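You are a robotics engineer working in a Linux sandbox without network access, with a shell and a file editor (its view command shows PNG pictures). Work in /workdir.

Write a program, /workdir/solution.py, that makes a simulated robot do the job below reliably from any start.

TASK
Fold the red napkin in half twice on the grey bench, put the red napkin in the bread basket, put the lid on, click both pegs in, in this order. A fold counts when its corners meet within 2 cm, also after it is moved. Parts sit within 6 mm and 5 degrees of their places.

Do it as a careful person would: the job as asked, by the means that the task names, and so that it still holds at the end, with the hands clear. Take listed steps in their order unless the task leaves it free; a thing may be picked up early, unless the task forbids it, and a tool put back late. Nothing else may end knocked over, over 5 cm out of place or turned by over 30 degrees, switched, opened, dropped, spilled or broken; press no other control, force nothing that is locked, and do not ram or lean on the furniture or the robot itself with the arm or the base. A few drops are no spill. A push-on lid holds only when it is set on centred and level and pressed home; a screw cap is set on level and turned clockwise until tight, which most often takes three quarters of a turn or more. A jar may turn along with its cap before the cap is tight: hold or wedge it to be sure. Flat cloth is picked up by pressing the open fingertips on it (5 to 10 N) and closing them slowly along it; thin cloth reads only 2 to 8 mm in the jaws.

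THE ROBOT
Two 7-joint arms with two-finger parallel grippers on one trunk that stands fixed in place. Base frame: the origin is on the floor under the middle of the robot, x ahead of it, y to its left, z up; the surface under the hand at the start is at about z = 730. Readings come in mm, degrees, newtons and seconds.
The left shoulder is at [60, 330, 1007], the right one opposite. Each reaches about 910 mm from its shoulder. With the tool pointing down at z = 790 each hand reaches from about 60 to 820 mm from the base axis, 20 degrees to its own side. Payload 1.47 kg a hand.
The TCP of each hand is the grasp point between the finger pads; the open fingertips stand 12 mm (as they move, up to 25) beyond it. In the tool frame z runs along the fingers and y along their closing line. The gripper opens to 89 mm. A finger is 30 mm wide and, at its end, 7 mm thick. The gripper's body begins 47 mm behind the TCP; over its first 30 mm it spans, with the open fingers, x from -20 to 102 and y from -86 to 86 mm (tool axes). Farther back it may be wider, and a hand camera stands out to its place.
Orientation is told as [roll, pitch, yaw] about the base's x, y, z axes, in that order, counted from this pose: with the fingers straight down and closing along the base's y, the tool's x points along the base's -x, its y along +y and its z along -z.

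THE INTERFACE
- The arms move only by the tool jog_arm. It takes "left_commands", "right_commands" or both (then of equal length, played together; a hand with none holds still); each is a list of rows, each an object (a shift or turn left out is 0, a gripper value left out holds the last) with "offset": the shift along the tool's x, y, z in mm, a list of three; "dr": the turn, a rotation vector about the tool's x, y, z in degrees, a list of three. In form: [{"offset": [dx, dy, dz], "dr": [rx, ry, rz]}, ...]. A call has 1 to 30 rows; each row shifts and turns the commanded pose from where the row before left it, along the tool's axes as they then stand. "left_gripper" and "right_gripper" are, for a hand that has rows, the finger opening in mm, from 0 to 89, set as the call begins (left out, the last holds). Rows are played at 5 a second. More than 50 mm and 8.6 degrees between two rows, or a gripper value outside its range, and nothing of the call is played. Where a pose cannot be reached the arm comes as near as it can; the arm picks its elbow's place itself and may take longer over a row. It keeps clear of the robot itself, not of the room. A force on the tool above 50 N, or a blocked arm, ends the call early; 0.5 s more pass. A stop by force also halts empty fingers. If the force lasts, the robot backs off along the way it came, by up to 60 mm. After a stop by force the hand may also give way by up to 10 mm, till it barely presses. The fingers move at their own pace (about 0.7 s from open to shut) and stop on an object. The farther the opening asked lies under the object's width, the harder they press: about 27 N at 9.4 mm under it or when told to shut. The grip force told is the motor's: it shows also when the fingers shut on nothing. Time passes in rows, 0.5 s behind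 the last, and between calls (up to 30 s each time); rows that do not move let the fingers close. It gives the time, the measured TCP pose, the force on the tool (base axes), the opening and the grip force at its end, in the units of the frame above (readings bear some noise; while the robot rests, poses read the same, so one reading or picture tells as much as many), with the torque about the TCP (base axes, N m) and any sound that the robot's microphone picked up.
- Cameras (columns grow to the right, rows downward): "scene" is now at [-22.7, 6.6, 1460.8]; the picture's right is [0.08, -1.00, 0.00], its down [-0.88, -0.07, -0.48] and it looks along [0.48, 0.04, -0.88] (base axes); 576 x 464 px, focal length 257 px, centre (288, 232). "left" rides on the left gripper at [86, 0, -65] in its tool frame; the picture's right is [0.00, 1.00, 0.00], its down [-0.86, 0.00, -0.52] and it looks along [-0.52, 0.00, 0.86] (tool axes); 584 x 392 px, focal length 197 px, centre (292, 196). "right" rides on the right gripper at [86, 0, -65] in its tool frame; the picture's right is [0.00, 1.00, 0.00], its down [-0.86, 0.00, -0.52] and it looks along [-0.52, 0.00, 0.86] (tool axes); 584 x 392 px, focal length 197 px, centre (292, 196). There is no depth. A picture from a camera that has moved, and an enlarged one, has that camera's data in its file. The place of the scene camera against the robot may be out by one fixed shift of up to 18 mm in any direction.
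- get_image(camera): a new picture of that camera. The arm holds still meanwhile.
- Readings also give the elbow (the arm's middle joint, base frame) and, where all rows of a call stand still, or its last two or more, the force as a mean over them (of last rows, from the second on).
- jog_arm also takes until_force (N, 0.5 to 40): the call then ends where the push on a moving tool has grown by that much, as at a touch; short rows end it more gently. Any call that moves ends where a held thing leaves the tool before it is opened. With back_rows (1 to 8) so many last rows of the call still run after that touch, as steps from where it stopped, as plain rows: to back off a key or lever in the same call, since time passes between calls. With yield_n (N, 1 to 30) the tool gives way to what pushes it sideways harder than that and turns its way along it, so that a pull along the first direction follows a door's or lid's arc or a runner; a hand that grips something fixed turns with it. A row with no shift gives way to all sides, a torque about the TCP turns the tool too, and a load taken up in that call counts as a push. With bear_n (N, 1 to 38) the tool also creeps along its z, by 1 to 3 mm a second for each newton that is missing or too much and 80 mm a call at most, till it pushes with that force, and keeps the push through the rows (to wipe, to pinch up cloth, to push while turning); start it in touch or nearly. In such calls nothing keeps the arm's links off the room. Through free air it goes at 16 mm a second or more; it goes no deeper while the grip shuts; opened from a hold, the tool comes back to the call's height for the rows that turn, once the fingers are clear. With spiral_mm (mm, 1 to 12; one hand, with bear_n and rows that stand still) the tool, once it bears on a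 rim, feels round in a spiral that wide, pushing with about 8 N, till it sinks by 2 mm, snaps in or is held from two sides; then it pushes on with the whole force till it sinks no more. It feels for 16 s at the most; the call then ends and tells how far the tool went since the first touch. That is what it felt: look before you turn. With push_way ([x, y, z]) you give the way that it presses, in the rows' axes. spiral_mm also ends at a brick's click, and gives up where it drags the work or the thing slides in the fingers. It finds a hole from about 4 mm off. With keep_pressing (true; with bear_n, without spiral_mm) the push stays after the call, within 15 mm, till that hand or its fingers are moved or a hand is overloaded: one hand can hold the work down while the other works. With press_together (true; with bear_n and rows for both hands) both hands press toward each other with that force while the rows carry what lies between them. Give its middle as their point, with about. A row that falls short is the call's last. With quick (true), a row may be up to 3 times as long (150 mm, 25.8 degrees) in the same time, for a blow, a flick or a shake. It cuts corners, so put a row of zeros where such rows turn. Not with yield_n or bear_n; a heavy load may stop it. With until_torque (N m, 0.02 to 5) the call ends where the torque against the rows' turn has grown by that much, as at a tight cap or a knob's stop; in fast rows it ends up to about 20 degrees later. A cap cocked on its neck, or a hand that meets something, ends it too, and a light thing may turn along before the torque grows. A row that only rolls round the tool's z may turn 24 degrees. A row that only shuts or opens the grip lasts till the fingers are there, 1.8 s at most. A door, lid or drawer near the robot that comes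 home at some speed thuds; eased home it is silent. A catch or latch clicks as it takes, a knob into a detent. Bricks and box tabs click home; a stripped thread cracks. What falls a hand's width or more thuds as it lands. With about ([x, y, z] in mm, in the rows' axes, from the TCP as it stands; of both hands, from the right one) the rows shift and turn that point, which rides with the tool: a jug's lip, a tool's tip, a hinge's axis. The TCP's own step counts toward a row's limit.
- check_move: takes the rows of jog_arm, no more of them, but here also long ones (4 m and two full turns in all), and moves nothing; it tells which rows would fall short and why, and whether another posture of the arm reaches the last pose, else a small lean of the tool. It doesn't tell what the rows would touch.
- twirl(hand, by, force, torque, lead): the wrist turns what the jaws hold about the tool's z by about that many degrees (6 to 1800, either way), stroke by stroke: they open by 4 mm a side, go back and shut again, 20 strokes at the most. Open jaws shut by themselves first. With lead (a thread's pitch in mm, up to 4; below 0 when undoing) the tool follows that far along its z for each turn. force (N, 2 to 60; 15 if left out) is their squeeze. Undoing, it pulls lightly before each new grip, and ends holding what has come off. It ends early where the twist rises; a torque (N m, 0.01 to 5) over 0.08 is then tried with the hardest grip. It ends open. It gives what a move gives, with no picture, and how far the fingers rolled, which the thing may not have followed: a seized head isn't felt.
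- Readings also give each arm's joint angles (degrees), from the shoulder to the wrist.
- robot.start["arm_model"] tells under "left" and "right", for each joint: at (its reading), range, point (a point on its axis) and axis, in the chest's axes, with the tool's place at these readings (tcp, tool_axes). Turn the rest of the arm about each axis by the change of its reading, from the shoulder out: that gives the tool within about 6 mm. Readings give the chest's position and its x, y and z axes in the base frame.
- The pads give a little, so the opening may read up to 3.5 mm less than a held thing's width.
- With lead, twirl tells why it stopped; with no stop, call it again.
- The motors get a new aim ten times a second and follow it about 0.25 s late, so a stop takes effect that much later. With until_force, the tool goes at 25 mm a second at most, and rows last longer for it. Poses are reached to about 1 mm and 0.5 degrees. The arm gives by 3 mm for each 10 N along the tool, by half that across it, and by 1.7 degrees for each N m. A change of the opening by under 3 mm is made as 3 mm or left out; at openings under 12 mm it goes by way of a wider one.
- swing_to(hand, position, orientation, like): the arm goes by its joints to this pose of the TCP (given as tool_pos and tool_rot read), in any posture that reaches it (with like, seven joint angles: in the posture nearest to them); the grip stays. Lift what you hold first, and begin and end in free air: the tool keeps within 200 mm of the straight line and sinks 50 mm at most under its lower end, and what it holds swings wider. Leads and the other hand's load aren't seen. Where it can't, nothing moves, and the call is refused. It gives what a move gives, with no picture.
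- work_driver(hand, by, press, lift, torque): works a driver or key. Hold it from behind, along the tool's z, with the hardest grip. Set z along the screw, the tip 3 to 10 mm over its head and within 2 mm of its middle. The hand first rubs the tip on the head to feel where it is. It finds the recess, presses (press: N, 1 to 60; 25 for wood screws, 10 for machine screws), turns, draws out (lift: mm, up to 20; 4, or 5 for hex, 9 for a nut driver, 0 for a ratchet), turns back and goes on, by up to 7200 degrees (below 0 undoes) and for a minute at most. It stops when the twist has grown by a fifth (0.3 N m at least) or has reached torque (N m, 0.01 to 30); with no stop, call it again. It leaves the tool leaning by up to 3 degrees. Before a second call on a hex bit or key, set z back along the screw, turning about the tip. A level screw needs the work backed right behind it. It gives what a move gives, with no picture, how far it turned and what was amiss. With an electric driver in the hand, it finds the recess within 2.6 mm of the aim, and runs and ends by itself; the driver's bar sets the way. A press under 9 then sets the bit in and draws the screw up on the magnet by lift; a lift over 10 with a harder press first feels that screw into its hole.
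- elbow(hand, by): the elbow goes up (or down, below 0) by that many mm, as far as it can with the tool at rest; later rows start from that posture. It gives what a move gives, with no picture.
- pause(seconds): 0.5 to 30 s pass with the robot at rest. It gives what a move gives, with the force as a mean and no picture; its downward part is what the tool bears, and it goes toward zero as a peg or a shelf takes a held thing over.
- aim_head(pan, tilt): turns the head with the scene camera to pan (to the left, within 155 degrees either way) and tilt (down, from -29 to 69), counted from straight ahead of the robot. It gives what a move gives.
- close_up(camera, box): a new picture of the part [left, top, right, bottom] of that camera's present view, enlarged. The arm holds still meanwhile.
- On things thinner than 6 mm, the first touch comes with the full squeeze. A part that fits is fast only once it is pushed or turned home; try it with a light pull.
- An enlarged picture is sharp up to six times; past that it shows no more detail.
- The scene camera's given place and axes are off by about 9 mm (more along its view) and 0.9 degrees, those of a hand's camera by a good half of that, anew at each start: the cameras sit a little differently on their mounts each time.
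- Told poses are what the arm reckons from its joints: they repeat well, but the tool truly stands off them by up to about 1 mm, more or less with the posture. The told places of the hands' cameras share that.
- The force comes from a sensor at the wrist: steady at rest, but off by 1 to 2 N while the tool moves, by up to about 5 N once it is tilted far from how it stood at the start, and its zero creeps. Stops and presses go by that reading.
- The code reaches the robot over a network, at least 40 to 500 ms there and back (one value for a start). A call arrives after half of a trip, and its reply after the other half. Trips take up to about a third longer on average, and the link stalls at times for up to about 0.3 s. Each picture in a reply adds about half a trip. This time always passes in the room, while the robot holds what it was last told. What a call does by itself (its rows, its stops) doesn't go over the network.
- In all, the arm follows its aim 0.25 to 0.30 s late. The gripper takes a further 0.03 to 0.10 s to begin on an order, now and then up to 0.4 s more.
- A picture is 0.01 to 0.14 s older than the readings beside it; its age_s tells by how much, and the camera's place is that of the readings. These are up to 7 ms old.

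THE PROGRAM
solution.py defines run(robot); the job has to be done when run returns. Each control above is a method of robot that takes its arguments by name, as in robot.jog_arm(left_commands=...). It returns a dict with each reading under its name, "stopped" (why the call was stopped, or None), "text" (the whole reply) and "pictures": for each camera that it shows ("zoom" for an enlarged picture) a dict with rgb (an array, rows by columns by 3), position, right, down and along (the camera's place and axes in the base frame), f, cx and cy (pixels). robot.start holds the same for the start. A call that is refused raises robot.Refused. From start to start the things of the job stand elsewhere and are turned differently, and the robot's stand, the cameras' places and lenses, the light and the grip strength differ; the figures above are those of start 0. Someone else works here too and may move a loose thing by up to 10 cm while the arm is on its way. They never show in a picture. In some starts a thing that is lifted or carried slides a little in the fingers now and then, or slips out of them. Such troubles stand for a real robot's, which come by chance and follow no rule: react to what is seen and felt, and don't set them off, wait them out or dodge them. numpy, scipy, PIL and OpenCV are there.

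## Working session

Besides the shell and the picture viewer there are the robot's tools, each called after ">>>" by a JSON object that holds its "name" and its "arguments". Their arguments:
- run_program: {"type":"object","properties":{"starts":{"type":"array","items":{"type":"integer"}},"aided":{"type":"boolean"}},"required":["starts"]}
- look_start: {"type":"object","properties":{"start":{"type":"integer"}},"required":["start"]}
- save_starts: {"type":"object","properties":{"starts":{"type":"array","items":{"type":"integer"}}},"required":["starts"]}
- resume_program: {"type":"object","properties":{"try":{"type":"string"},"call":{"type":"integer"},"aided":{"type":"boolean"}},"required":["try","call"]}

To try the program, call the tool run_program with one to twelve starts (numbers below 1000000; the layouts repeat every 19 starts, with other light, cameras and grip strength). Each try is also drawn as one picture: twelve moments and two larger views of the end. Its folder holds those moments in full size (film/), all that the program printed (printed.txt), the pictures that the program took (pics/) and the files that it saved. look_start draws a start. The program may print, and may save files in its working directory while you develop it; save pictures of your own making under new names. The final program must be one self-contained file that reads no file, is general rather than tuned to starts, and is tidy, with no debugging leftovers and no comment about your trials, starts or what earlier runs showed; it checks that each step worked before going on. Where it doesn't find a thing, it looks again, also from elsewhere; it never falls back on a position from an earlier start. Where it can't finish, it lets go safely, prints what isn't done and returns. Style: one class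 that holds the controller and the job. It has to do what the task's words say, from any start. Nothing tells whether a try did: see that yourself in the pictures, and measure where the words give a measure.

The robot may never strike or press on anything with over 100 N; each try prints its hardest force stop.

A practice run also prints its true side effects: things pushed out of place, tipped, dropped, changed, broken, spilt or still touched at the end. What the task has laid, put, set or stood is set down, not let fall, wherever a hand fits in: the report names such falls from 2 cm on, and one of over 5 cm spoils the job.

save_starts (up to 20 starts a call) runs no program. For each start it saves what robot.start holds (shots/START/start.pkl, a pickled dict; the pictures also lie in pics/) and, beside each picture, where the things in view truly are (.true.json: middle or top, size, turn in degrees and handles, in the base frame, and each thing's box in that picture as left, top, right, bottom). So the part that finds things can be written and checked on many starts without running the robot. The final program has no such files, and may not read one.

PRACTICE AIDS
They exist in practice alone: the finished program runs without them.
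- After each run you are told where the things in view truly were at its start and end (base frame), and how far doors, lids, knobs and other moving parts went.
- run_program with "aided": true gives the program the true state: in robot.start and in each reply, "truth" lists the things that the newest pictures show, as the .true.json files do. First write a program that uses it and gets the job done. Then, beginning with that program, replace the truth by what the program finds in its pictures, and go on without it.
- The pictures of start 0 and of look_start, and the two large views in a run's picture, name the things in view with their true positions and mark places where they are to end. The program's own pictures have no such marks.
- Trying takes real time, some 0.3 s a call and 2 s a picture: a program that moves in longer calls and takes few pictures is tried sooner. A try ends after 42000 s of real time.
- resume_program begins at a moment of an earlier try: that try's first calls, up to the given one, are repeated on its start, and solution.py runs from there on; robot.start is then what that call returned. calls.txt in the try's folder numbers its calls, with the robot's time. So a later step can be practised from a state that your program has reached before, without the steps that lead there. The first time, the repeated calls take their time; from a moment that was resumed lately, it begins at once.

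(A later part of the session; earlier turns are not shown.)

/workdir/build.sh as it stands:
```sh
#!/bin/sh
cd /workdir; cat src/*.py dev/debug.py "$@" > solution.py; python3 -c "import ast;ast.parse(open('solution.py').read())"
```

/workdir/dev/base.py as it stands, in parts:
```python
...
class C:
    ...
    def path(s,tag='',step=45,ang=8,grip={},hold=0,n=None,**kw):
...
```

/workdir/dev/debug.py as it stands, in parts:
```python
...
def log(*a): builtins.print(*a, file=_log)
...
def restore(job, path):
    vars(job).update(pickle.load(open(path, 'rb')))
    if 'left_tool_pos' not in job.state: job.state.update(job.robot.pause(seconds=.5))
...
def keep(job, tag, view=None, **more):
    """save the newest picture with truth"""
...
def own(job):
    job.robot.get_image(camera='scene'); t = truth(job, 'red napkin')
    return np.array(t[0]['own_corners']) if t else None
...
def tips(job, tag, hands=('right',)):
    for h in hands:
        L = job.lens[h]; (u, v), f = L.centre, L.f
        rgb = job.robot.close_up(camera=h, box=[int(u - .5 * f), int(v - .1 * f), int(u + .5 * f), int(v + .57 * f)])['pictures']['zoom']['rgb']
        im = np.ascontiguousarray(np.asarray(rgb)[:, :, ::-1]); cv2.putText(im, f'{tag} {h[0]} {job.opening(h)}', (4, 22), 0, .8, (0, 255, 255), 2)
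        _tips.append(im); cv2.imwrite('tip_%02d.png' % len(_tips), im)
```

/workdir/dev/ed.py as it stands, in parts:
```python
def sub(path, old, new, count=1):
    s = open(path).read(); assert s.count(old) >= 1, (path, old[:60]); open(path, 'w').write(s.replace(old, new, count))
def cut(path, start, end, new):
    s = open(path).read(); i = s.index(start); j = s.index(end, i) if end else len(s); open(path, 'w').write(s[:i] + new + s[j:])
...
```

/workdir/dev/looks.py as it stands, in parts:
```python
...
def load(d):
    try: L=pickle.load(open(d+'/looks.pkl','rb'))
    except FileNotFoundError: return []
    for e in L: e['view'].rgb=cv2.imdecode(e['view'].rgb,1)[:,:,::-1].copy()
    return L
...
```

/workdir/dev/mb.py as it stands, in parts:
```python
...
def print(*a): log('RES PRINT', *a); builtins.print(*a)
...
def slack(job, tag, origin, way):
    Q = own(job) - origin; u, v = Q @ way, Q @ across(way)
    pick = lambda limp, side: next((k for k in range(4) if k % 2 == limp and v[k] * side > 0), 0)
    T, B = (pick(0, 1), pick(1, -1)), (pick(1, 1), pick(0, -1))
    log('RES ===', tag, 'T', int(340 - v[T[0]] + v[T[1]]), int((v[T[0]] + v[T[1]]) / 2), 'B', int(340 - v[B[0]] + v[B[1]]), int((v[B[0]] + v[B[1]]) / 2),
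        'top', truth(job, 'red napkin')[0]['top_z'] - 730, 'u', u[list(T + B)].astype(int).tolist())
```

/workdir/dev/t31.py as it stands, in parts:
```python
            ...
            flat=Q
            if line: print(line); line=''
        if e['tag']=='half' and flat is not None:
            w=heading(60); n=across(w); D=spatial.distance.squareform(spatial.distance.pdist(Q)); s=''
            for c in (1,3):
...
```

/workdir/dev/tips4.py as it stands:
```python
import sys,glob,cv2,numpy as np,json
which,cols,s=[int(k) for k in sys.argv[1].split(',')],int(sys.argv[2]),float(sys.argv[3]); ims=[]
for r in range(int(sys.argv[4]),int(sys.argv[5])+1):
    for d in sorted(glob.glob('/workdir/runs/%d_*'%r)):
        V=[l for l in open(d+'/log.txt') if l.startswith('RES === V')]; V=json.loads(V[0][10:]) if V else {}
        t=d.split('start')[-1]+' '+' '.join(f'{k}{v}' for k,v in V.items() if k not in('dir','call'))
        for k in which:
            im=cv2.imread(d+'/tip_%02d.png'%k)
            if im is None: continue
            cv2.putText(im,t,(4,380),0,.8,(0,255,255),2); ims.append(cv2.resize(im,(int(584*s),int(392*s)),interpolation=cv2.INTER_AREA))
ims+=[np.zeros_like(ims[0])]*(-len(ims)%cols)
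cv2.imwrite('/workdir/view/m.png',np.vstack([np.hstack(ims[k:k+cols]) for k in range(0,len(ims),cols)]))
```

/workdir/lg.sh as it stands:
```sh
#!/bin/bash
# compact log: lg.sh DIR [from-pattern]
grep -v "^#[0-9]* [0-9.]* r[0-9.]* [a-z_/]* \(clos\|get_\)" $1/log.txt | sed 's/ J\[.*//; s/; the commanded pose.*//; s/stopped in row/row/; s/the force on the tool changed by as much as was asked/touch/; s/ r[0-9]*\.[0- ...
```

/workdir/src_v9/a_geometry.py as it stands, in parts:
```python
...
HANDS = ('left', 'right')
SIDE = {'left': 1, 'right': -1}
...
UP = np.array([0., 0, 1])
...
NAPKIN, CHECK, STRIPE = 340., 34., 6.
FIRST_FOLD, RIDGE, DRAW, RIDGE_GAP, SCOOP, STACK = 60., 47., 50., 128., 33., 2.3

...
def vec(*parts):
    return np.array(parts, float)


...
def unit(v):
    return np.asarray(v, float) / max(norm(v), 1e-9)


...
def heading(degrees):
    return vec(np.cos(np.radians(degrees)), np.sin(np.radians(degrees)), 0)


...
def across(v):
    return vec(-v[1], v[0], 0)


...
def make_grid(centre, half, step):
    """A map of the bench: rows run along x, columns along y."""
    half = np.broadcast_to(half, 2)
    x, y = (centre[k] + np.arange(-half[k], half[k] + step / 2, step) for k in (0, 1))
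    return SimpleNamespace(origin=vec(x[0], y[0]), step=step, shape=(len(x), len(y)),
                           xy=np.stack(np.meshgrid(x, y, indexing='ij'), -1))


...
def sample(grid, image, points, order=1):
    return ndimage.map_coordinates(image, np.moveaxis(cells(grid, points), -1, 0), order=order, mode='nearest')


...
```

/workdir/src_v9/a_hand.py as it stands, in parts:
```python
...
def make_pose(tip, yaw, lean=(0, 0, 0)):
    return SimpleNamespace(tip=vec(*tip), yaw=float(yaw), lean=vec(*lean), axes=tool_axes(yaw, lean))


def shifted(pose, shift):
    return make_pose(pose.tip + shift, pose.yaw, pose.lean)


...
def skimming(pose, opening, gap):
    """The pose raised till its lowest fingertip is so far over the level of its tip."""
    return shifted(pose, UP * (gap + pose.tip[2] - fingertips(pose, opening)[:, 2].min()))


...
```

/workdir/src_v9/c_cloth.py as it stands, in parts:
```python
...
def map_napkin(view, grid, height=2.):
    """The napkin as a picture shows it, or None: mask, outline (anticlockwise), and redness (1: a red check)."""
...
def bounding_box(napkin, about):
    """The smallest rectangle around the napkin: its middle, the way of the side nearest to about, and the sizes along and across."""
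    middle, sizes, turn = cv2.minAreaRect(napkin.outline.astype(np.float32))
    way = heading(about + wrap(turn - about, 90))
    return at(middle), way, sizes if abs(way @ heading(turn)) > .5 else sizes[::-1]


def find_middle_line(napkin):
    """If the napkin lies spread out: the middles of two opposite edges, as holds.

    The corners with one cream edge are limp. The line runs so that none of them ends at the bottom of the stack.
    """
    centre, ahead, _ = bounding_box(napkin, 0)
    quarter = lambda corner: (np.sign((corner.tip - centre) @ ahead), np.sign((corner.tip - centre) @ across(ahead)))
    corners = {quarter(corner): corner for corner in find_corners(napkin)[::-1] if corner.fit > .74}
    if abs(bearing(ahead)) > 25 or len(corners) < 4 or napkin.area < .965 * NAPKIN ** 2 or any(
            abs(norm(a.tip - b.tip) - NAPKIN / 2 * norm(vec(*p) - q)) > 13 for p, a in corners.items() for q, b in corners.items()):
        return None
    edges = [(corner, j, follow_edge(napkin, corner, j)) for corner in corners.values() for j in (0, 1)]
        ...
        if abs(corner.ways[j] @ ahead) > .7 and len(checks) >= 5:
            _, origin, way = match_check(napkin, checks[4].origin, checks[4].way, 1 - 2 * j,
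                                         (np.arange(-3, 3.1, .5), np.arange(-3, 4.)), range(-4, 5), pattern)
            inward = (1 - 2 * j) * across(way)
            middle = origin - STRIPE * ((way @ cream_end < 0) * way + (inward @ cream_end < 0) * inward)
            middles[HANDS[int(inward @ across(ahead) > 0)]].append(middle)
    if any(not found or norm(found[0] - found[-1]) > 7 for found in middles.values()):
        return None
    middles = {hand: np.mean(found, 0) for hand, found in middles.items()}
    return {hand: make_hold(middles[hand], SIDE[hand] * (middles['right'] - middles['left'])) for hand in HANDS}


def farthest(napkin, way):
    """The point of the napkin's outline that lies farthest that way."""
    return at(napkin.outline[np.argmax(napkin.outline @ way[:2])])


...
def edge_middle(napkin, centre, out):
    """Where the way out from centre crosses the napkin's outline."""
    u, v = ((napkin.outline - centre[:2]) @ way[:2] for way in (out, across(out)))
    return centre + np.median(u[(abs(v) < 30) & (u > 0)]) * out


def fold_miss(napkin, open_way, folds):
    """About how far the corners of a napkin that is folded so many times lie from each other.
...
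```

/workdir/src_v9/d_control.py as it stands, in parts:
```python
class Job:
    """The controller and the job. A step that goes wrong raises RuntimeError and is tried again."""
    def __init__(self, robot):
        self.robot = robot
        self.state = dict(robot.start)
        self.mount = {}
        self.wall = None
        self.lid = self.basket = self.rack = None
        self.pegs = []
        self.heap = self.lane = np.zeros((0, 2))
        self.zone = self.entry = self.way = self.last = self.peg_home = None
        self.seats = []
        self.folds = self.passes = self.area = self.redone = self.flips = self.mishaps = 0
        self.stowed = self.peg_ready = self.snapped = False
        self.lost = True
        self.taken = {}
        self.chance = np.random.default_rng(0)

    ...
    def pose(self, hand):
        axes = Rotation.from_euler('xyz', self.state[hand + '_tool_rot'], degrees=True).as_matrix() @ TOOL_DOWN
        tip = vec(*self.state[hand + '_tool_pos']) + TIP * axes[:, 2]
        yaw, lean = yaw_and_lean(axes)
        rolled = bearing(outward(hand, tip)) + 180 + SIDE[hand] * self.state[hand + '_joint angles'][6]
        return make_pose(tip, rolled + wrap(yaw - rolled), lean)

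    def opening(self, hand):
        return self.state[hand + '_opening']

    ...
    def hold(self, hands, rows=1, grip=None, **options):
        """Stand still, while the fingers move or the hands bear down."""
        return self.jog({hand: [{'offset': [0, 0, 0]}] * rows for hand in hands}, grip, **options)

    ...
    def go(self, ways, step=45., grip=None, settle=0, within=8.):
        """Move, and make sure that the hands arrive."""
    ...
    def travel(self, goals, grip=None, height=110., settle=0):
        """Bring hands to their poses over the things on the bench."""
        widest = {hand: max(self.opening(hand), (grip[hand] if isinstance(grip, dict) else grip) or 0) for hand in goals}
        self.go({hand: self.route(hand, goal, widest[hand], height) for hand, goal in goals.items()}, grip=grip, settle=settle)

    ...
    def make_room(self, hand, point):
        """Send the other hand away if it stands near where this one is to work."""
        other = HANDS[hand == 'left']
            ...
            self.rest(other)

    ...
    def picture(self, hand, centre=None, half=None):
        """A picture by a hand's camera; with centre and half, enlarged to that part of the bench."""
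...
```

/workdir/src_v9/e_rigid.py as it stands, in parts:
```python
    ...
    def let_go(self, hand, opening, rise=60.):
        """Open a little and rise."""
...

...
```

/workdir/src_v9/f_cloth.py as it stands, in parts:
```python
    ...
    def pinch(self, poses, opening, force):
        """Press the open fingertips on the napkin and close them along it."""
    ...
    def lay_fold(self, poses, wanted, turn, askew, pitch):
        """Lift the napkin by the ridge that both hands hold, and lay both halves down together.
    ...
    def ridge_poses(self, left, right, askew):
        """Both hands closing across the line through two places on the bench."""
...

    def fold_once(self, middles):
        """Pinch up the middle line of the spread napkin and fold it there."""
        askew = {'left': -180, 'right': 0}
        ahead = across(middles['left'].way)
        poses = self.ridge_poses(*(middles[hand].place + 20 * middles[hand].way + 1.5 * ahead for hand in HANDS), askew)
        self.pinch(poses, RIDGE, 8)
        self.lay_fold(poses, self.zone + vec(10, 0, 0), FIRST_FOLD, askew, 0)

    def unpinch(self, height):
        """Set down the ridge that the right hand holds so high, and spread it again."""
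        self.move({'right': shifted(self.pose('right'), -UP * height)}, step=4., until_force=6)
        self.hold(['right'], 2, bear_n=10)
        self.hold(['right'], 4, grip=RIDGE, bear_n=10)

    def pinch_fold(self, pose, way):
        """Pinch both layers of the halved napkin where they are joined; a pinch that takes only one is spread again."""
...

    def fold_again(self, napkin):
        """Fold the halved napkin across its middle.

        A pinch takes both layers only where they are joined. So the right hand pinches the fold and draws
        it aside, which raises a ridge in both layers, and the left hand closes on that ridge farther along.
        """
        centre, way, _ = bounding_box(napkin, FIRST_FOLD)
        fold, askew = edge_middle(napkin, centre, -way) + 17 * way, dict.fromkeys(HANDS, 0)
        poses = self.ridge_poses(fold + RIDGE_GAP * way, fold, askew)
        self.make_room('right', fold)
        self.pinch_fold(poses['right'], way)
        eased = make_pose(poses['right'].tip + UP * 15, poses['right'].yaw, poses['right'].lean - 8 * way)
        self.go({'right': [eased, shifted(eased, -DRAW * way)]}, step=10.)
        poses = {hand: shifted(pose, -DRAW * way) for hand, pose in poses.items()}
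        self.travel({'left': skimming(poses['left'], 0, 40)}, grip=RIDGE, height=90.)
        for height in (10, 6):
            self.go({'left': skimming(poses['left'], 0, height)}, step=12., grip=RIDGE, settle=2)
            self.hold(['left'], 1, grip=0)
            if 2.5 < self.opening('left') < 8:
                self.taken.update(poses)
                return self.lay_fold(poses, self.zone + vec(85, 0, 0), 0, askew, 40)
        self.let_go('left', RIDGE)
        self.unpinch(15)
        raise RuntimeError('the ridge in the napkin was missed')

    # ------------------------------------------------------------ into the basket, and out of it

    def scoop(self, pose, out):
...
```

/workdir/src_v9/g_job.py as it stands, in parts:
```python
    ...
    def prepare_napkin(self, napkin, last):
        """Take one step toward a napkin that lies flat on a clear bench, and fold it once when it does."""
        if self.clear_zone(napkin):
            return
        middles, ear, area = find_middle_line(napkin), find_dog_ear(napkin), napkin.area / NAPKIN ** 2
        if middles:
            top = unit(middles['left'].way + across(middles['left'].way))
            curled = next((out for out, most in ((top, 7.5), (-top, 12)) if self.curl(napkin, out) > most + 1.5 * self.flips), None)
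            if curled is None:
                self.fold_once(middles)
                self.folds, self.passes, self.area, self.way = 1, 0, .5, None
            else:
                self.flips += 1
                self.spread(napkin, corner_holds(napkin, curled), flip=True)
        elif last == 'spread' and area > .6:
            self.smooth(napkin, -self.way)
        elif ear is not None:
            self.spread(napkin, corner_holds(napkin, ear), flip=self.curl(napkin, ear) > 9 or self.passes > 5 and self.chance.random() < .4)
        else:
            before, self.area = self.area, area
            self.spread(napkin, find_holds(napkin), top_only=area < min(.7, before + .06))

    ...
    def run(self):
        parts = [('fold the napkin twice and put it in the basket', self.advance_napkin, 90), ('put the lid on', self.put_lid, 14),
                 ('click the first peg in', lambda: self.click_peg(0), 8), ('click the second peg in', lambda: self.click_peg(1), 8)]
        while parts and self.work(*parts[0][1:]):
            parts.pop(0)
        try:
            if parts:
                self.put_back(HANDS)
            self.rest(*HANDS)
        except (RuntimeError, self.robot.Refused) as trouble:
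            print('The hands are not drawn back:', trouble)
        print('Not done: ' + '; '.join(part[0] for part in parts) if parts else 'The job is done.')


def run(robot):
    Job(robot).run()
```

```bash
cd /workdir; cat dev/ed.py; sed -n 1,30p src/b_things.py; cat dev/mock.py | head -60; cat dev/t35.py
```

```text
def sub(path, old, new, count=1):
    s = open(path).read(); assert s.count(old) >= 1, (path, old[:60]); open(path, 'w').write(s.replace(old, new, count))
def cut(path, start, end, new):
    s = open(path).read(); i = s.index(start); j = s.index(end, i) if end else len(s); open(path, 'w').write(s[:i] + new + s[j:])
G, H, B, C, D, E, F, J = ['/workdir/src/' + n + '.py' for n in 'a_geometry a_hand b_things c_cloth d_control e_rigid f_cloth g_job'.split()]


# ---------------------------------------------------------------- finding the rigid things

def colours(image, seen):
    """Masks of the job's materials on a map, judged against the grey of the bench."""
    smooth = cv2.GaussianBlur(image, (0, 0), .8)
    light = smooth.max(2)
    plain = cv2.morphologyEx(light, cv2.MORPH_GRADIENT, disc(4)) < .2 * light
    grey = smooth[seen & plain & (smooth.min(2) > .75 * light) & (light > 35)]
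    tint = np.median(grey / grey.mean(1, keepdims=True), 0) if len(grey) > 200 else np.ones(3)
    r, g, b = np.moveaxis(smooth / tint, -1, 0)
    strength, hue = (r - b) / (r + g + b + 15), (g - b) / np.maximum(r - b, 1)
    return SimpleNamespace(
        strength=strength, hue=hue, red=r, redness=(r - g) / (r + g + 10),
        napkin=seen & (strength > .09) & (hue < .16),
        peg=seen & (strength > .2) & (hue > .17) & (hue < .33),
        wood=seen & (strength > .09) & (hue > .29) & (hue < .49),
        straw=seen & (strength > .055) & (hue >= .49))


def find_wall(views):
    """The x at which the bench ends at the brighter wall."""
    grid = make_grid((880, 0), (240, 560), 2.)
    rises = []
    for view in views:
        image, seen = top_view(view, grid)
        light = np.log(image.mean(2) + 10)
        light[~seen] = np.nan
        rise = light[3:] - light[:-3]
import sys; sys.path.insert(0,'/workdir/dev')
from looks import *
import re
exec(''.join(open(f).read() for f in sorted(glob.glob('/workdir/src/[d-g]_*.py'))))
class Mock:
    class Refused(Exception): pass
    def __init__(s):
        s.P={h:vec(400,SIDE[h]*440,1035) for h in HANDS}; s.R={h:tool_axes(180+SIDE[h]*90) for h in HANDS}; s.o={h:50. for h in HANDS}; s.yaw={h:180+SIDE[h]*90. for h in HANDS}
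        s.worst=-999; s.low=999; s.roll=0; s.rows=0; s.start=s.read(); s.trace=[]
    def read(s,f=0):
        o=dict(stopped=None,text='')
        for h in HANDS:
            tip=s.P[h]+TIP*s.R[h][:,2]; mid=bearing(outward(h,tip))+180
            o.update({h+'_tool_pos':s.P[h].tolist(),h+'_tool_rot':Rotation.from_matrix(s.R[h]@TOOL_DOWN).as_euler('xyz',degrees=True).tolist(),h+'_opening':s.o[h],h+'_finger_force':27.*(s.o[h]<6),h+'_ft_force':[0,0,f],h+'_joint angles':[0,0,0,100,0,50,SIDE[h]*(s.yaw[h]-mid)]})
        return o
    def jog_arm(s,**k):
        for h in HANDS:
            if h+'_gripper' in k: s.o[h]=max(k[h+'_gripper'],3.6)
            for r in k.get(h+'_commands',[]):
                assert norm(r['offset'])<=50 and norm(r.get('dr',[0]))<=8.6,r
                s.P[h]=s.P[h]+s.R[h]@r['offset']; s.R[h]=s.R[h]@spin(r.get('dr',[0,0,0]))
                y,l=yaw_and_lean(s.R[h]); s.yaw[h]+=wrap(y-s.yaw[h]); p=make_pose(s.P[h]+TIP*s.R[h][:,2],s.yaw[h],l); s.rows+=1; s.trace.append((h,p))
                s.worst=max(s.worst,overreach(h,p)); s.roll=max(s.roll,abs(s.yaw[h]-bearing(outward(h,p.tip))-180))
        return s.read(k.get('bear_n',0))
def cases(tag,runs):
    for run in runs:
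      for d in sorted(glob.glob(f'runs/{run}_*')):
        S={int(re.findall(r'(\d+)\.pkl',f)[0]):f for f in glob.glob(d+'/state_[fhq]*.pkl')}
        for e in load(d):
            if e['call'] in S and e['truth'] and e['tag'].startswith(tag):
                job=Job(Mock()); vars(job).update(pickle.load(open(S[e['call']],'rb'))); job.taken={}
                yield d[5:],job,map_napkin(e['view'],make_grid(at(e['truth']['centre']),(290,250),1.2)); break
def report(name,job,f):
    try: f(); r='ok'
    except RuntimeError as e: r=str(e)
    m=job.robot; room=min(job.clearance(q[q[:,2]<BENCH_Z+54],[job.basket]).min() for q in (hull(p,40) for h,p in m.trace) if (q[:,2]<BENCH_Z+54).any())
    print(name,r,'rows',m.rows,'over %d roll %d lean %d room %d'%(m.worst,m.roll,max(norm(p.lean) for h,p in m.trace),room))
import sys; sys.path.insert(0,'/workdir/dev')
import mock; from mock import *
def ear(Q,k):
    a,b=Q[0],Q[2]; m=(a+b)/2; d=unit(b-a); n=across(d); n=n*np.sign((Q[k]-m)@n)
    return int(round(240.4-(Q[k]-m)@n)), int(Q[k][2]-730)
for d in sorted(glob.glob('runs/112_*')+glob.glob('runs/117_*')):
    S=glob.glob(d+'/state_[fhq]*.pkl')
    for e in load(d):
        if e['tag'][0]=='p' and e['tag'][-1]=='s' and e['truth'] and e['truth']['lies_open']>.9:
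            nap=map_napkin(e['view'],make_grid(at(e['truth']['centre']),(290,250),1.2)); Q=np.array(e['truth']['own_corners'])
            if find_middle_line(nap): continue
            out=find_dog_ear(nap); k=None if out is None else int(np.argmax(Q@out))
            print(d[5:],e['tag'],'area %.2f'%(nap.area/340**2),ear(Q,1),ear(Q,3),'ear',k,end=' ')
            if out is not None and S:
                job=Job(Mock()); vars(job).update(pickle.load(open(S[0],'rb'))); job.taken={}
                report('',job,lambda:job.spread(nap,corner_holds(nap,out),flip=True))
            else: print()
```

```bash
cd /workdir; cat > /tmp/e1.py <<'E'
import sys; sys.path.insert(0,'/workdir/dev')
from ed import *
sub(G,'FIRST_FOLD, RIDGE, DRAW, RIDGE_GAP, SCOOP, STACK = 60., 47., 50., 128., 33., 2.3','FIRST_FOLD, RIDGE, DRAW, RIDGE_GAP, SCOOP, STACK = 60., 47., 22., 128., 33., 2.3')
sub(C,'''    """If the napkin lies spread out: the middles of two opposite edges, as holds.

''','''    """If the napkin lies spread out: the line to fold it by, with an end for each hand and its way to the left.

    A cream stripe runs along the other middle line; stripe tells how far to the left of it.
''')
cut(C,"    middles = {hand: np.mean(found, 0) for hand, found in middles.items()}","\n\ndef farthest",'''    ends = {hand: np.mean(found, 0) for hand, found in middles.items()}
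    way = unit(ends['left'] - ends['right'])
    return SimpleNamespace(ends=ends, way=way, stripe=-np.sign(cream_end @ way) * STRIPE / 2)


def find_stripe(napkin, place, way):
    """How far to the left of place the nearest cream stripe lies that runs along way."""
    offsets = np.arange(-1.5 * CHECK, 1.5 * CHECK)
    points = place + offsets[:, None, None] * across(way) + np.arange(-6, 20, 2.)[:, None] * way
    profile = sample(napkin.grid, napkin.redness, points).mean(1)
    return CHECK / (2 * np.pi) * float(np.angle(-profile @ np.exp(2j * np.pi * offsets / CHECK)))
''')
cut(F,"    def fold_once(self, middles):","    def unpinch",'''    def fold_once(self, line):
        """Pinch up the middle line of the spread napkin and fold it there."""
        askew, self.stripe = {'left': -180, 'right': 0}, line.stripe
        poses = self.ridge_poses(*(line.ends[hand] - 20 * SIDE[hand] * line.way - 1.5 * across(line.way) for hand in HANDS), askew)
        self.pinch(poses, RIDGE, 8)
        self.lay_fold(poses, self.zone + vec(10, 0, 0), FIRST_FOLD, askew, 0)

    def off_middle(self, pose, way):
        """How far to the left of the right hand's pose the halved napkin's middle lies, by a close look at its stripes."""
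        self.travel({'right': shifted(pose, UP * 45)}, grip=RIDGE, height=95., settle=2)
        napkin = map_napkin(self.picture('right', pose.tip, 65), make_grid(pose.tip, 75, 1.))
        offset = find_stripe(napkin, pose.tip, way) - self.stripe if napkin else np.inf
        if abs(offset) > 13:
            raise RuntimeError("the napkin's middle is not where it was seen")
        return offset

''')
cut(F,"    def fold_again(self, napkin):","    # ------------------------------------------------------------ into the basket",'''    def fold_again(self, napkin):
        """Fold the halved napkin across its middle.

        A pinch takes both layers only where they are joined. So the right hand pinches the fold and draws
        it aside, which raises a ridge in both layers, and the left hand closes on that ridge farther along.
        The ridge tends to run off to the left, so the right hand steers it the other way.
        """
        centre, way, _ = bounding_box(napkin, FIRST_FOLD)
        fold, askew = edge_middle(napkin, centre, -way) + 17 * way, dict.fromkeys(HANDS, 0)
        poses = self.ridge_poses(fold + RIDGE_GAP * way, fold, askew)
        self.make_room('right', fold)
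        middle = self.off_middle(poses['right'], way) * across(way)
        self.pinch_fold(shifted(poses['right'], middle - 2 * across(way)), way)
        poses = {hand: shifted(pose, middle - DRAW * way) for hand, pose in poses.items()}
        steered = make_pose(poses['right'].tip + UP * 5, poses['right'].yaw - 8, poses['right'].lean)
        self.go({'right': [shifted(steered, DRAW * way), steered]}, step=10.)
        self.travel({'left': skimming(poses['left'], 0, 40)}, grip=56, height=90.)
        self.go({'left': skimming(poses['left'], 0, 7.5)}, step=12., settle=2)
        self.hold(['left'], 1, grip=0)
        if not 2.6 < self.opening('left') < 8:
            self.let_go('left', 56)
            self.unpinch(5)
            raise RuntimeError('the ridge in the napkin was missed')
        self.taken.update(poses)
        self.lay_fold(poses, self.zone + vec(85, 0, 0), 0, askew, 40)

''')
sub(J,"middles, ear, area = find_middle_line(napkin)","line, ear, area = find_middle_line(napkin)")
sub(J,"""        if middles:
            top = unit(middles['left'].way + across(middles['left'].way))
""","""        if line:
            top = -unit(line.way + across(line.way))
""")
sub(J,"self.fold_once(middles)","self.fold_once(line)")
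sub(D,"self.zone = self.entry = self.way = self.last = self.peg_home = None","self.zone = self.entry = self.way = self.last = self.stripe = self.peg_home = None")
sub(J,"self.advance_napkin, 90)","self.advance_napkin, 50)")
E
python3 /tmp/e1.py; cat > dev/t39.py <<'E'
import sys; sys.path.insert(0,'/workdir/dev')
from looks import *
for d in sorted(glob.glob('runs/11[78]_start*')):
    L=load(d)
    for k,e in enumerate(L):
        if e['tag']!='half' or not e['truth']: continue
        nap=map_napkin(e['view'],make_grid(e['truth']['centre'],(290,250),1.2))
        flat=[f for f in L[:k] if f['tag'][0]=='p' and f['truth']]
        if nap is None or fold_miss(nap,heading(60),1)>21 or not flat: continue
        f=flat[-1]; line=find_middle_line(map_napkin(f['view'],make_grid(f['truth']['centre'],(290,250),1.2)))
        centre,way,_=bounding_box(nap,60); fold=edge_middle(nap,centre,-way)+17*way
        print(d[5:],line and line.stripe,round(find_stripe(nap,fold,way),1))
E
python3 dev/t39.py; cat src/e_rigid.py
```

```text
117_start39 -3.0 -2.0
117_start40 -3.0 -1.9
117_start41 -3.0 -1.1
117_start41 -3.0 -0.9
117_start43 3.0 1.6
117_start44 -3.0 -1.6
117_start44 -3.0 -3.4
117_start45 3.0 2.6
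117_start47 -3.0 0.2
117_start47 -3.0 -0.2
117_start48 -3.0 -1.4
117_start51 3.0 2.2
118_start67 -3.0 -2.4
118_start69 -3.0 -2.9
118_start70 -3.0 -2.9
118_start71 3.0 2.5
118_start72 3.0 3.2
118_start73 3.0 3.0
118_start74 -3.0 -2.4
118_start75 -3.0 -0.2
118_start78 -3.0 -1.7
118_start79 3.0 1.2

    # ------------------------------------------------------------ the lid

    def let_go(self, hand, opening, rise=60.):
        """Open a little and rise."""
        self.hold([hand], 1, grip=opening)
        pose = self.pose(hand)
        self.go({hand: [shifted(pose, -25 * pose.axes[:, 2]), self.hover(hand, pose, rise, opening)]}, step=25.)

    def take_knob(self, hand, pose, opening):
        """Come down on the lid's knob and close on it. Gives the pose at which it was taken."""
        self.go({hand: shifted(pose, UP * 22)}, grip=opening)
        if self.move({hand: pose}, step=6., until_force=8):
            raise RuntimeError('the fingers landed on the knob')
        self.hold([hand], 1, grip=0)
        if not 12 < self.opening(hand) < 36:
            raise RuntimeError('the knob was missed')
        self.taken[hand] = self.pose(hand)
        return self.pose(hand)

    def carry_lid(self, hand, centre, yaw=None, level=0.):
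        """Take the lid by its knob and set it down at centre, with its holes along yaw, so high over the bench."""
        lid = self.lid
        yaw = lid.yaw if yaw is None else yaw
        options = [(wrist_yaw(hand, lid.centre, lid.yaw + 90 + a), wrist_yaw(hand, centre, yaw + 90 + b))
                   for a in (0, 180) for b in (0, 180)]
        (pick_yaw, _), (put_yaw, _) = min(options, key=lambda o: max(o[0][1], o[1][1], 110) + .3 * abs(o[0][0] - o[1][0]))
        pick = self.aim(hand, at(lid.centre, KNOB_GRIP), pick_yaw, 50)
        self.travel({hand: shifted(pick, UP * 75)}, grip=50, settle=1)
        view = self.picture(hand)
        pair = find_hole_pair(view, lid.centre, TAB_TOP, LID_HOLE)
        seen = pair.centre if pair else find_knob(view, lid.centre, 40)
        if seen is None or norm(at(seen) - lid.centre) > 10:
            raise RuntimeError('the lid is no longer where it was')
        held = self.take_knob(hand, shifted(pick, (pair or lid).centre - lid.centre), 50)
        put = make_pose(at(centre, held.tip[2] - BENCH_Z + level), put_yaw, spin(UP * (put_yaw - pick_yaw)) @ held.lean)
        self.make_room(hand, centre)
        self.go({hand: shifted(held, UP * 75)}, step=20.)
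        self.go({hand: make_pose(at(centre, KNOB_GRIP + 75), put.yaw, put.lean)}, step=30.)
        if self.opening(hand) < 12:
            raise RuntimeError('the lid slipped out')
        self.travel({hand: shifted(put, UP * 26)}, height=put.tip[2] + 26 - BENCH_Z)
        for force in (4, 6, 8):
            self.move({hand: shifted(put, -UP * 5)}, step=4., until_force=force)
            if self.pose(hand).tip[2] < put.tip[2] + 7 or not level:
                break
        else:
            raise RuntimeError('the lid does not sink onto the basket')
        lid.centre, lid.yaw, lid.level = at(centre), yaw, level + TAB_TOP
        self.let_go(hand, 50)

    def lid_spot(self):
        """A place for the lid that both hands reach."""
        near = (self.basket.centre[:2] + vec(0, 330) + vec(self.wall - 380, 0)) / 2
        for room in (175, 160, 145):
            spot = self.free_spot(HANDS, room, lambda xy: np.linalg.norm(xy - near, axis=1), [self.lid], 140, 180)
            if spot is not None:
                return spot
        raise RuntimeError('there is no room to set the lid down')

    def measure_lid(self, hand):
        """Measure the lid. One that lies askew on something is set down flat instead."""
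        if self.locate(hand, self.lid):
            return
        views = [self.look(hand, at(self.lid.centre + vec(x, 0, 0), 50), 260, 330) for x in (-110, 20)]
        knobs = [find_knob(view, self.lid.centre, 170) for view in views]
        if any(knob is None for knob in knobs):
            raise RuntimeError("the lid's knob is not seen")
        knob, spot = meeting_point(views, knobs), self.lid_spot()
        pick = self.aim(hand, knob + UP * (KNOB_GRIP - KNOB_MIDDLE), bearing(outward(hand, knob)) + 180, 64)
        self.travel({hand: shifted(pick, UP * 50)}, grip=64)
        held = self.take_knob(hand, pick, 64)
        self.taken[hand] = make_pose(at(spot, KNOB_GRIP), held.yaw, held.lean)
        self.make_room(hand, spot)
        raise RuntimeError('the lid lies askew')

    # ------------------------------------------------------------ the pegs

    def examine(self, hand, peg):
        """Look at a peg from close above. Gives the peg as it lies now."""
        centre = peg.centre
        for _ in range(3):
            found = self.note_pegs(self.look(hand, centre, 60, 200, pitch=0., grip=40), make_grid(centre, 60, .5))
            if found and min(norm(peg.centre - centre) for peg in found) < 30:
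                return min(found, key=lambda peg: norm(peg.centre - centre))
            found = found or self.note_pegs(self.look(hand, centre, 190, 380), make_grid(centre, 190, 1.2))
            if not found:
                break
            centre = min((peg.centre for peg in found), key=lambda place: norm(place - centre))
        raise RuntimeError('a peg is no longer where it was')

    def peg_grips(self, hand, peg, by_pin=False):
        """Ways to take a lying peg as (cost, pose, opening), best first: across its head, or else by its ends."""
        kinds = [(offset, askew, 38 + abs(askew) / 4, abs(offset + 11) + abs(askew) / 2)
                 for offset in (-19, -11, -3, 3) for askew in (0, -12, 12)]
        kinds += [(0, 90 + askew, 58, 25 + abs(askew)) for askew in (0, -6, 6)]
        kinds = [(offset, turn + flip, opening, cost) for offset, turn, opening, cost in kinds for flip in (0, 180)]
        grips = []
        for offset, turn, opening, cost in [(PIN_GRIP, 180, 26, 0)] if by_pin else kinds:
            yaw = bearing(peg.way) + turn
            tip = at(peg.centre + offset * peg.way, 5)
            pitch = self.aim(hand, tip, yaw, opening, uneven=7.).lean @ heading(yaw)
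            pose = self.aim(hand, tip + .18 * pitch * heading(yaw), yaw, opening, uneven=7.)
            sink = min(fingertips(pose, width)[:, 2].min() for width in (opening, opening - 14)) - BENCH_Z - 1.5
            pose = shifted(pose, -UP * sink)
            cost += self.strain(hand, pose, opening, [peg]) + .03 * wrist_yaw(hand, pose.tip, yaw)[1]
            grips.append((cost + by_pin * 2 * norm(pose.lean), pose, opening))
        return sorted(grips, key=lambda grip: grip[0])

    def take_peg(self, hand, peg, pose, opening):
        """Close a hand on a lying peg. Gives the pose at which it was taken."""
        self.make_room(hand, pose.tip)
        self.travel({hand: shifted(pose, -pose.axes[:, 2] * 28)}, grip=opening, height=80.)
        if self.move({hand: pose}, step=6., until_force=8) and self.pose(hand).tip[2] > pose.tip[2] + 4:
            raise RuntimeError('the fingers landed on something beside the peg')
        self.hold([hand], 1, grip=40 if opening > 50 else 0)
        if not self.holding(hand):
            raise RuntimeError('the peg was missed')
        self.pegs = [other for other in self.pegs if other is not peg]
        self.taken[hand] = self.pose(hand)
        return self.pose(hand)

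    def move_peg(self, hand, peg, spot):
        """Bring a peg to spot, its pin away from the robot; one that lies by the wall is only drawn off it."""
        _, pose, opening = self.peg_grips(hand, peg)[0]
        held = self.take_peg(hand, peg, pose, opening)
        if opening > 50:
            spot, rotation = peg.centre - vec(85, 0, 0), np.eye(3)
            self.go({hand: shifted(held, vec(-85, 0, 1.5))}, step=12.)
        else:
            middle = bearing(outward(hand, spot)) + 180
            turns = [wrap(way - bearing(peg.way)) + lap for way in (0, 45, -45, 90) for lap in (-360, 0, 360)]
            turn = next((turn for turn in turns if abs(held.yaw + turn - middle) < 140), middle - held.yaw)
            rotation = spin(UP * turn)
            put = make_pose(at(spot, PEG_RADIUS) + rotation @ (held.tip - peg.centre), held.yaw + turn, rotation @ held.lean)
            self.make_room(hand, spot)
            self.travel({hand: shifted(put, UP * 10)}, height=self.headroom(held.tip, spot))
            if not self.holding(hand):
                raise RuntimeError('the peg slipped out')
            self.move({hand: shifted(put, -UP * 1.5)}, step=4., until_force=3)
        self.let_go(hand, opening)
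        self.pegs.append(SimpleNamespace(centre=at(spot, PEG_RADIUS), way=rotation @ peg.way, whole=True))
        return self.pegs[-1]

    def lay_peg(self, hand, peg):
        """Lay down a peg that stands on its head."""
        way = unit(at((self.wall - BENCH_DEPTH / 2, 0)) - at(peg.centre))
        pose = self.aim(hand, at(peg.centre, 8), bearing(way), 44)
        held = self.take_peg(hand, peg, pose, 44)
        tilted = make_pose(at(peg.centre + 40 * way, 22), held.yaw, -way * 45)
        self.go({hand: [shifted(held, UP * 25), shifted(tilted, UP * 12)]}, step=20.)
        self.move({hand: shifted(tilted, -UP * 12)}, step=4., until_force=3)
        self.let_go(hand, 44)

    def headroom(self, start, end):
        """How high fingertips have to pass between two places."""
        points = np.linspace(start, end, 30)
        return 105. if min(weave_distance(points, thing).min() for thing in (self.lid, self.basket)) < 70 else 38.

    def fetch_peg(self):
        """Take a loose peg by its pin with the left hand."""
        if not self.pegs:
            raise RuntimeError('no loose peg is seen')
        peg = min(self.pegs, key=lambda peg: self.peg_grips('left', peg, by_pin=True)[0][0])
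        for _ in range(5):
            hand = 'left' if peg.centre[1] > -100 else 'right'
            peg = self.examine(hand, peg)
            if not peg.whole:
                self.lay_peg(hand, peg)
                continue
            cost, pose, opening = self.peg_grips('left', peg, by_pin=True)[0]
            if hand == 'left' and cost < 12:
                return self.take_peg(hand, peg, pose, opening)
            near = (peg.centre[:2] + 2 * vec(self.wall - 320, 130)) / 3
            spot = self.free_spot({hand, 'left'}, 70, lambda xy: np.linalg.norm(xy - near, axis=1), [peg], edge=130, back=200)
            peg = self.move_peg(hand, peg, spot)
        raise RuntimeError('the peg does not lie so that its pin can be taken')

    def hand_over(self, insert, seat):
        """Pass the peg, held by its pin, to the right hand, so that it hangs upright at the pose insert."""
        head_way = unit((0, -1, 1))
        place = vec(min(self.wall - 300, 540), max(self.basket.centre[1] + 380, 40), BENCH_Z + 75)
        give = make_pose(place, 270, (0, -45, 0))
        top = place - give.axes[:, 2] * (PEG_RADIUS - 1.5) + head_way * (PIN_GRIP + PEG_LENGTH / 2)
        frame = tool_axes(180, (0, 45, 0)) @ tool_axes(insert.yaw).T
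        take = make_pose(top + frame @ (insert.tip - seat), *yaw_and_lean(frame @ insert.axes))
        take.yaw = wrist_yaw('right', take.tip, take.yaw)[0]
        self.travel({'left': give, 'right': shifted(take, head_way * 60)}, grip={'left': 0, 'right': 40}, height=75.)
        if not self.holding('left'):
            raise RuntimeError('the peg slipped out')
        self.go({'left': give, 'right': shifted(take, head_way * 22)}, settle=1)
        if self.move({'right': take}, step=6., until_force=6):
            raise RuntimeError('the right hand met the peg end on')
        self.hold(['right'], 1, grip=0)
        if not 14 < self.opening('right') < 25:
            raise RuntimeError('the right hand missed the peg')
        self.taken['right'] = self.peg_home = make_pose(at(place + vec(0, -60, 0), 24), take.yaw, take.lean)
        self.peg_ready = True
        self.hold(['left'], 1, grip=40)
        self.go({'left': shifted(give, -give.axes[:, 2] * 60)}, step=20., settle=1)

    def hole_pose(self, hole, outside, height, opening):
        """The right hand's pose so far outside and over the top of a seated peg, closing along the lid's rim."""
        out = unit(at(hole) - self.basket.centre)
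        poses = [self.aim('right', at(hole, PEG_TOP + height) + outside * out, bearing(way), opening) for way in (out, -out)]
        return min(poses, key=lambda pose: self.strain('right', pose, opening, [self.basket, self.lid]))

    def stand_peg(self, index):
        """Stand a peg in one of the holes, through the lid's tab."""
        hole, sightings = self.seats[index], []
        if not self.holding('right'):
            self.fetch_peg()
            self.hand_over(self.hole_pose(hole, 3, -HEAD_GRIP, 40), at(hole, PEG_TOP))
        middle = bearing(outward('right', hole)) + 180
        for yaw in sorted((middle - 90, middle + 90), key=lambda yaw: abs(yaw - self.pose('right').yaw)):
            sightings += find_holes(self.look('right', hole, 35, 200, yaw, 0.), hole, BLOCK_TOP, BASKET_HOLE, 25)[:1]
        if len(sightings) < 2 or norm(sightings[0][1] - sightings[1][1]) > 8:
            raise RuntimeError('the hole for the peg is not seen')
        self.seats[index] = (sightings[0][1] + sightings[1][1]) / 2
        insert = self.hole_pose(self.seats[index], 3, -HEAD_GRIP, 40)
        self.travel({'right': shifted(insert, UP * 30)}, height=110., settle=1)
        if not self.holding('right'):
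            raise RuntimeError('the peg slipped out')
        self.peg_ready = self.snapped = False
        self.move({'right': shifted(insert, UP * 2)}, step=4., until_force=10)
        if self.pose('right').tip[2] - insert.tip[2] > 11:
            self.hold(['right'], 3, bear_n=10, spiral_mm=4)
        pose = self.pose('right')
        if pose.tip[2] - insert.tip[2] > 11:
            self.go({'right': shifted(pose, UP * 30)}, step=15.)
            raise RuntimeError('the peg does not enter its hole')
        self.seats[index] += (pose.tip - insert.tip) * vec(1, 1, 0)
        self.let_go('right', 40, 38.)

    def press_peg(self, index):
        """Press a standing peg with closed fingers. Gives by how much it is higher than a seated one in the end.

        A slow push would tip the basket, so the pushes are short, each a little deeper than the last.
        """
        pose = self.hole_pose(self.seats[index], 0, 0, 0)
        inward, seated, proud = -outward('right', pose.tip), skimming(pose, 0, 0).tip[2], np.inf
        self.hold(['right'], 1, grip=0)
        self.travel({'right': skimming(pose, 0, 18)}, height=PEG_TOP + 28, settle=1)
        for depth in (14, 21, 25, 29, 33, 37, 37, 0):
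            touched = self.move({'right': shifted(pose, -UP * 4)}, step=3., until_force=2)
            top = self.pose('right')
            proud = top.tip[2] - seated if touched else np.inf
            if not (touched and depth) or proud < (4 if self.snapped else 1.5):
                break
            self.move({'right': shifted(top, 2 * inward - 2.5 * UP)}, settle=1)
            top = self.pose('right')
            self.move({'right': [shifted(top, depth * (BEND * inward - UP)), shifted(top, 2.5 * UP - 2 * inward),
                                 shifted(top, 12 * UP - 2 * inward)]}, limit=True)
        self.go({'right': self.hover('right', pose, 50, 0)})
        return proud

    def pull_peg(self, index):
        """Try a standing peg with a light pull. Gives whether it is fast; a loose one comes out and stays in the hand."""
        pose = self.hole_pose(self.seats[index], 3, 3 - HEAD_GRIP, 50)
        self.travel({'right': shifted(pose, UP * 32)}, grip=50, height=PEG_TOP + 20, settle=3)
        idle = self.force('right')[2]
        self.move({'right': pose}, step=5., until_force=6)
        self.hold(['right'], 1, grip=0)
        held = self.pose('right')
        self.move({'right': shifted(held, UP * 22)}, step=6., settle=3)
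        if self.force('right')[2] > idle - .9:
            self.taken['right'] = self.peg_home
            return False
        self.move({'right': held}, step=6., settle=1)
        self.let_go('right', 50, 38.)
        return True

    def peg_stands(self, index):
        """Whether a peg's head shows over one of the holes."""
        top = at(self.seats[index], PEG_TOP + 4)
        grid = make_grid(top, 40, .7)
        head = colours(*top_view(self.look('right', top, 50, 200, pitch=0.), grid, PEG_TOP + 4)).peg
        return head[np.linalg.norm(grid.xy - top[:2], axis=-1) < 12].mean() > .35
```

```bash
cd /workdir; cat > dev/mc.py <<'E'
_hold = Job.hold
def _hd(job, hands, *a, **k):
    import sys
    f = sys._getframe(1)
    if f.f_code.co_name != 'fold_again': return _hold(job, hands, *a, **k)
    fold, way = f.f_locals['fold'] + f.f_locals['middle'], f.f_locals['way']
    slack(job, 'drawn', fold, way); tips(job, 'open', ['left'])
    r = _hold(job, hands, *a, **k)
    tips(job, 'ridge', ['left']); log('RES === ridge', job.opening('right'), job.opening('left')); slack(job, 'shut', fold, way)
    return r
Job.hold = _hd
_off = Job.off_middle
def _om(job, pose, way):
    o = _off(job, pose, way); keep(job, 'middle', way=way, tip=pose.tip); Q = own(job)
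    log('RES === middle %.1f' % o, 'true %.1f' % ((Q - pose.tip) @ across(way)).mean()); return o
Job.off_middle = _om
E
cat > dev/m5.py <<'E'
LIMIT, ONLY_NAPKIN = 30, True
def main(job):
    global JOB
    JOB = job; d, call = '118_start73', 110
    restore(job, f'/workdir/runs/{d}/state_half{call}.pkl'); job.stripe = 3.
    e = [e for e in pickle.load(open(f'/workdir/runs/{d}/looks.pkl', 'rb')) if e['tag'] == 'half' and e['call'] == call][0]
    e['view'].rgb = cv2.imdecode(e['view'].rgb, 1)[:, :, ::-1].copy()
    job.fold_again(map_napkin(e['view'], make_grid(e['truth']['centre'], (290, 250), 1.2)))
    log('RES === quarter true', int(spatial.distance.pdist(own(job)).max()))
    builtins.print(''.join(l[8:] for l in open('log.txt') if l.startswith('RES ===')))
E
cat > dev/m6.py <<'E'
LIMIT, ONLY_NAPKIN = 36, True
def main(job):
    global JOB
    JOB = job; job.run()
E
./build.sh dev/mb.py dev/mc.py dev/m5.py
```

```text
(no output)
```

>>> {"name": "resume_program", "arguments": {"try": "118_start73", "call": 110, "aided": true}}

```text
start 73: the program ran to its end; ended at 266 s after 22 calls; force stops 0; side effects: bread napkin is still touched; picture: runs/126_start73/film.png
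truly, at the start (base frame, mm): red napkin middle [526.0, -12.0, 750.0], its own corners [[620.0, 35.0, 731.0], [551.0, -68.0, 731.0], [546.0, -139.0, 735.0], [436.0, 107.0, 731.0]], 30% lying open; grey bench top [575.0, -10.0, 730.0], turned -90.0 degrees; bread basket top [500.0, -342.0, 734.0], turned 170.0 degrees; bread basket middle [500.0, -342.0, 757.0], turned 170.0 degrees; woven basket lid middle [471.0, 366.0, 757.0], turned -93.0 degrees; red lid peg middle [775.0, 201.0, 740.0], turned -22.0 degrees; red lid peg middle [703.0, -76.0, 740.0], turned -146.0 degrees
truly, at the end (base frame, mm): red napkin middle [511.0, -9.0, 733.0], its own corners [[684.0, -23.0, 731.0], [432.0, 138.0, 731.0], [432.0, 143.0, 731.0], [681.0, -18.0, 734.0]], 46% lying open; grey bench top [575.0, -10.0, 730.0], turned -90.0 degrees; bread basket top [500.0, -342.0, 734.0], turned 170.0 degrees; bread basket middle [500.0, -342.0, 757.0], turned 170.0 degrees; woven basket lid middle [471.0, 366.0, 757.0], turned -93.0 degrees; red lid peg middle [717.0, 258.0, 741.0], turned 138.0 degrees; red lid peg middle [761.0, -266.0, 741.0], turned -110.0 degrees
ERR the ridge in the napkin was missed
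```

```bash
cd /workdir; ./lg.sh runs/126_start73 200 | head -40; python3 dev/tips4.py 1,2 2 1 126 126
```

```text
#1 239.7 fold_again/make_room/rest/travel left=14 l [ 399.4 439.7 1008.3] y-90 F[-0.4, 0.1, 0.4] o43.7/0
#2 243.3 fold_again/_om/off_middle/travel right=15 rightG=47.0 r [482.1 -52. 775.7] y61 l[ 7. 12.] F[0.4, 0.0, -0.3] o46.8/0
RES middle call 3 t 243 sides 342 7 340 11 diag 347 336 open 0.51 top 18.0
RES === middle 1.5 true -2.1
#5 245.3 pinch_fold/pinch/press/travel right=5 rightG=47.0 r [484.7 -53. 756.4] y61 l[ 7. 12.] F[0.1, 0.0, -0.1] o47.1/0
#6 246.9 fold_again/pinch_fold/pinch/press right=4 until_force=12 r [484.9 -52.8 733.2] y60 l[ 7. 12.] F[0.0, 0.1, -0.2] o46.8/0
#7 247.9 pinch_fold/pinch/press/hold right=2 bear_n=12 r [488.1 -50.2 732. ] y60 l[ 7. 12.] F[-3.0, -2.2, 13.8][-0.16, 0.14, -0.01] o48.4/3
#8 250.3 fold_again/pinch_fold/pinch/hold right=1 rightG=0.0 bear_n=12 r [487.9 -48.8 734.1] y61 l[ 8. 13.] F[-2.7, 0.9, 12.5][-0.05, 0.1, -0.04] o3.1/28
#9 251.2 fold_again/pinch_fold/pinch right=1 r [485.2 -50.7 738.4] y61 l[ 7. 13.] F[0.1, 0.1, -0.5] o3.1/28
RES op [3.1]
#10 252.6 fold_again right=4 r [471.8 -71.3 735.4] y53 l[ 7. 12.] F[0.3, -0.1, -0.1] o3.1/28
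#11 256.3 fold_again/travel left=14 leftG=56.0 l [534.8 39.8 774. ] y-119 l[ -7. -13.] F[-0.2, 0.1, 0.3] o55.5/0
#12 257.9 fold_again left=5 l [534. 41.4 741.4] y-119 l[ -7. -13.] F[-0.6, 0.3, 0.1] o55.5/0
RES === drawn T 32 -3 B 30 -8 top 26.0 u [135, 125, 133, 122]
#15 259.4 fold_again/hold left=1 leftG=0.0 l [534. 41.3 741.5] y-119 l[ -7. -13.] F[-0.5, 0.1, 0.4] o13.9/28
RES === ridge 3.1 13.9
RES === shut T 47 -8 B 44 -12 top 25.0 u [144, 126, 139, 124]
#18 261.0 fold_again/let_go/hold left=1 leftG=56.0 l [534. 41.4 741.5] y-119 l[ -7. -13.] F[-0.4, 0.5, 0.0] o56.4/0
#19 262.4 fold_again/let_go left=4 l [533.7 40.8 801.1] y-119 l[ -7. -12.] F[-0.5, 0.4, -0.3] o56.4/0
#20 263.5 fold_again/unpinch right=2 until_force=6 r [472.3 -70.9 734.6] y53 l[ 7. 12.] F[-0.3, 0.0, 0.5] o3.1/28 > row 2 (right hand): touch
#21 264.6 fold_again/unpinch/hold right=2 bear_n=10 r [473.5 -70.2 734.2] y53 l[ 7. 12.] F[-3.0, -1.9, 11.6][-0.16, 0.11, 0.01] o3.1/28
#22 266.4 fold_again/unpinch/hold right=4 rightG=47.0 bear_n=10 r [474. -69.8 731.7] y52 l[ 7. 12.] F[-2.1, -1.9, 10.8][-0.07, 0.28, 0.05] o48.0/2
Traceback (most recent call last): File "solution.py", line 1897, in run try: main(job) ~~~~^^^^^ File "solution.py", line 2043, in main job.fold_again(map_napkin(e['view'], make_grid(e['truth']['cent
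RuntimeError: the ridge in the napkin was missed
```

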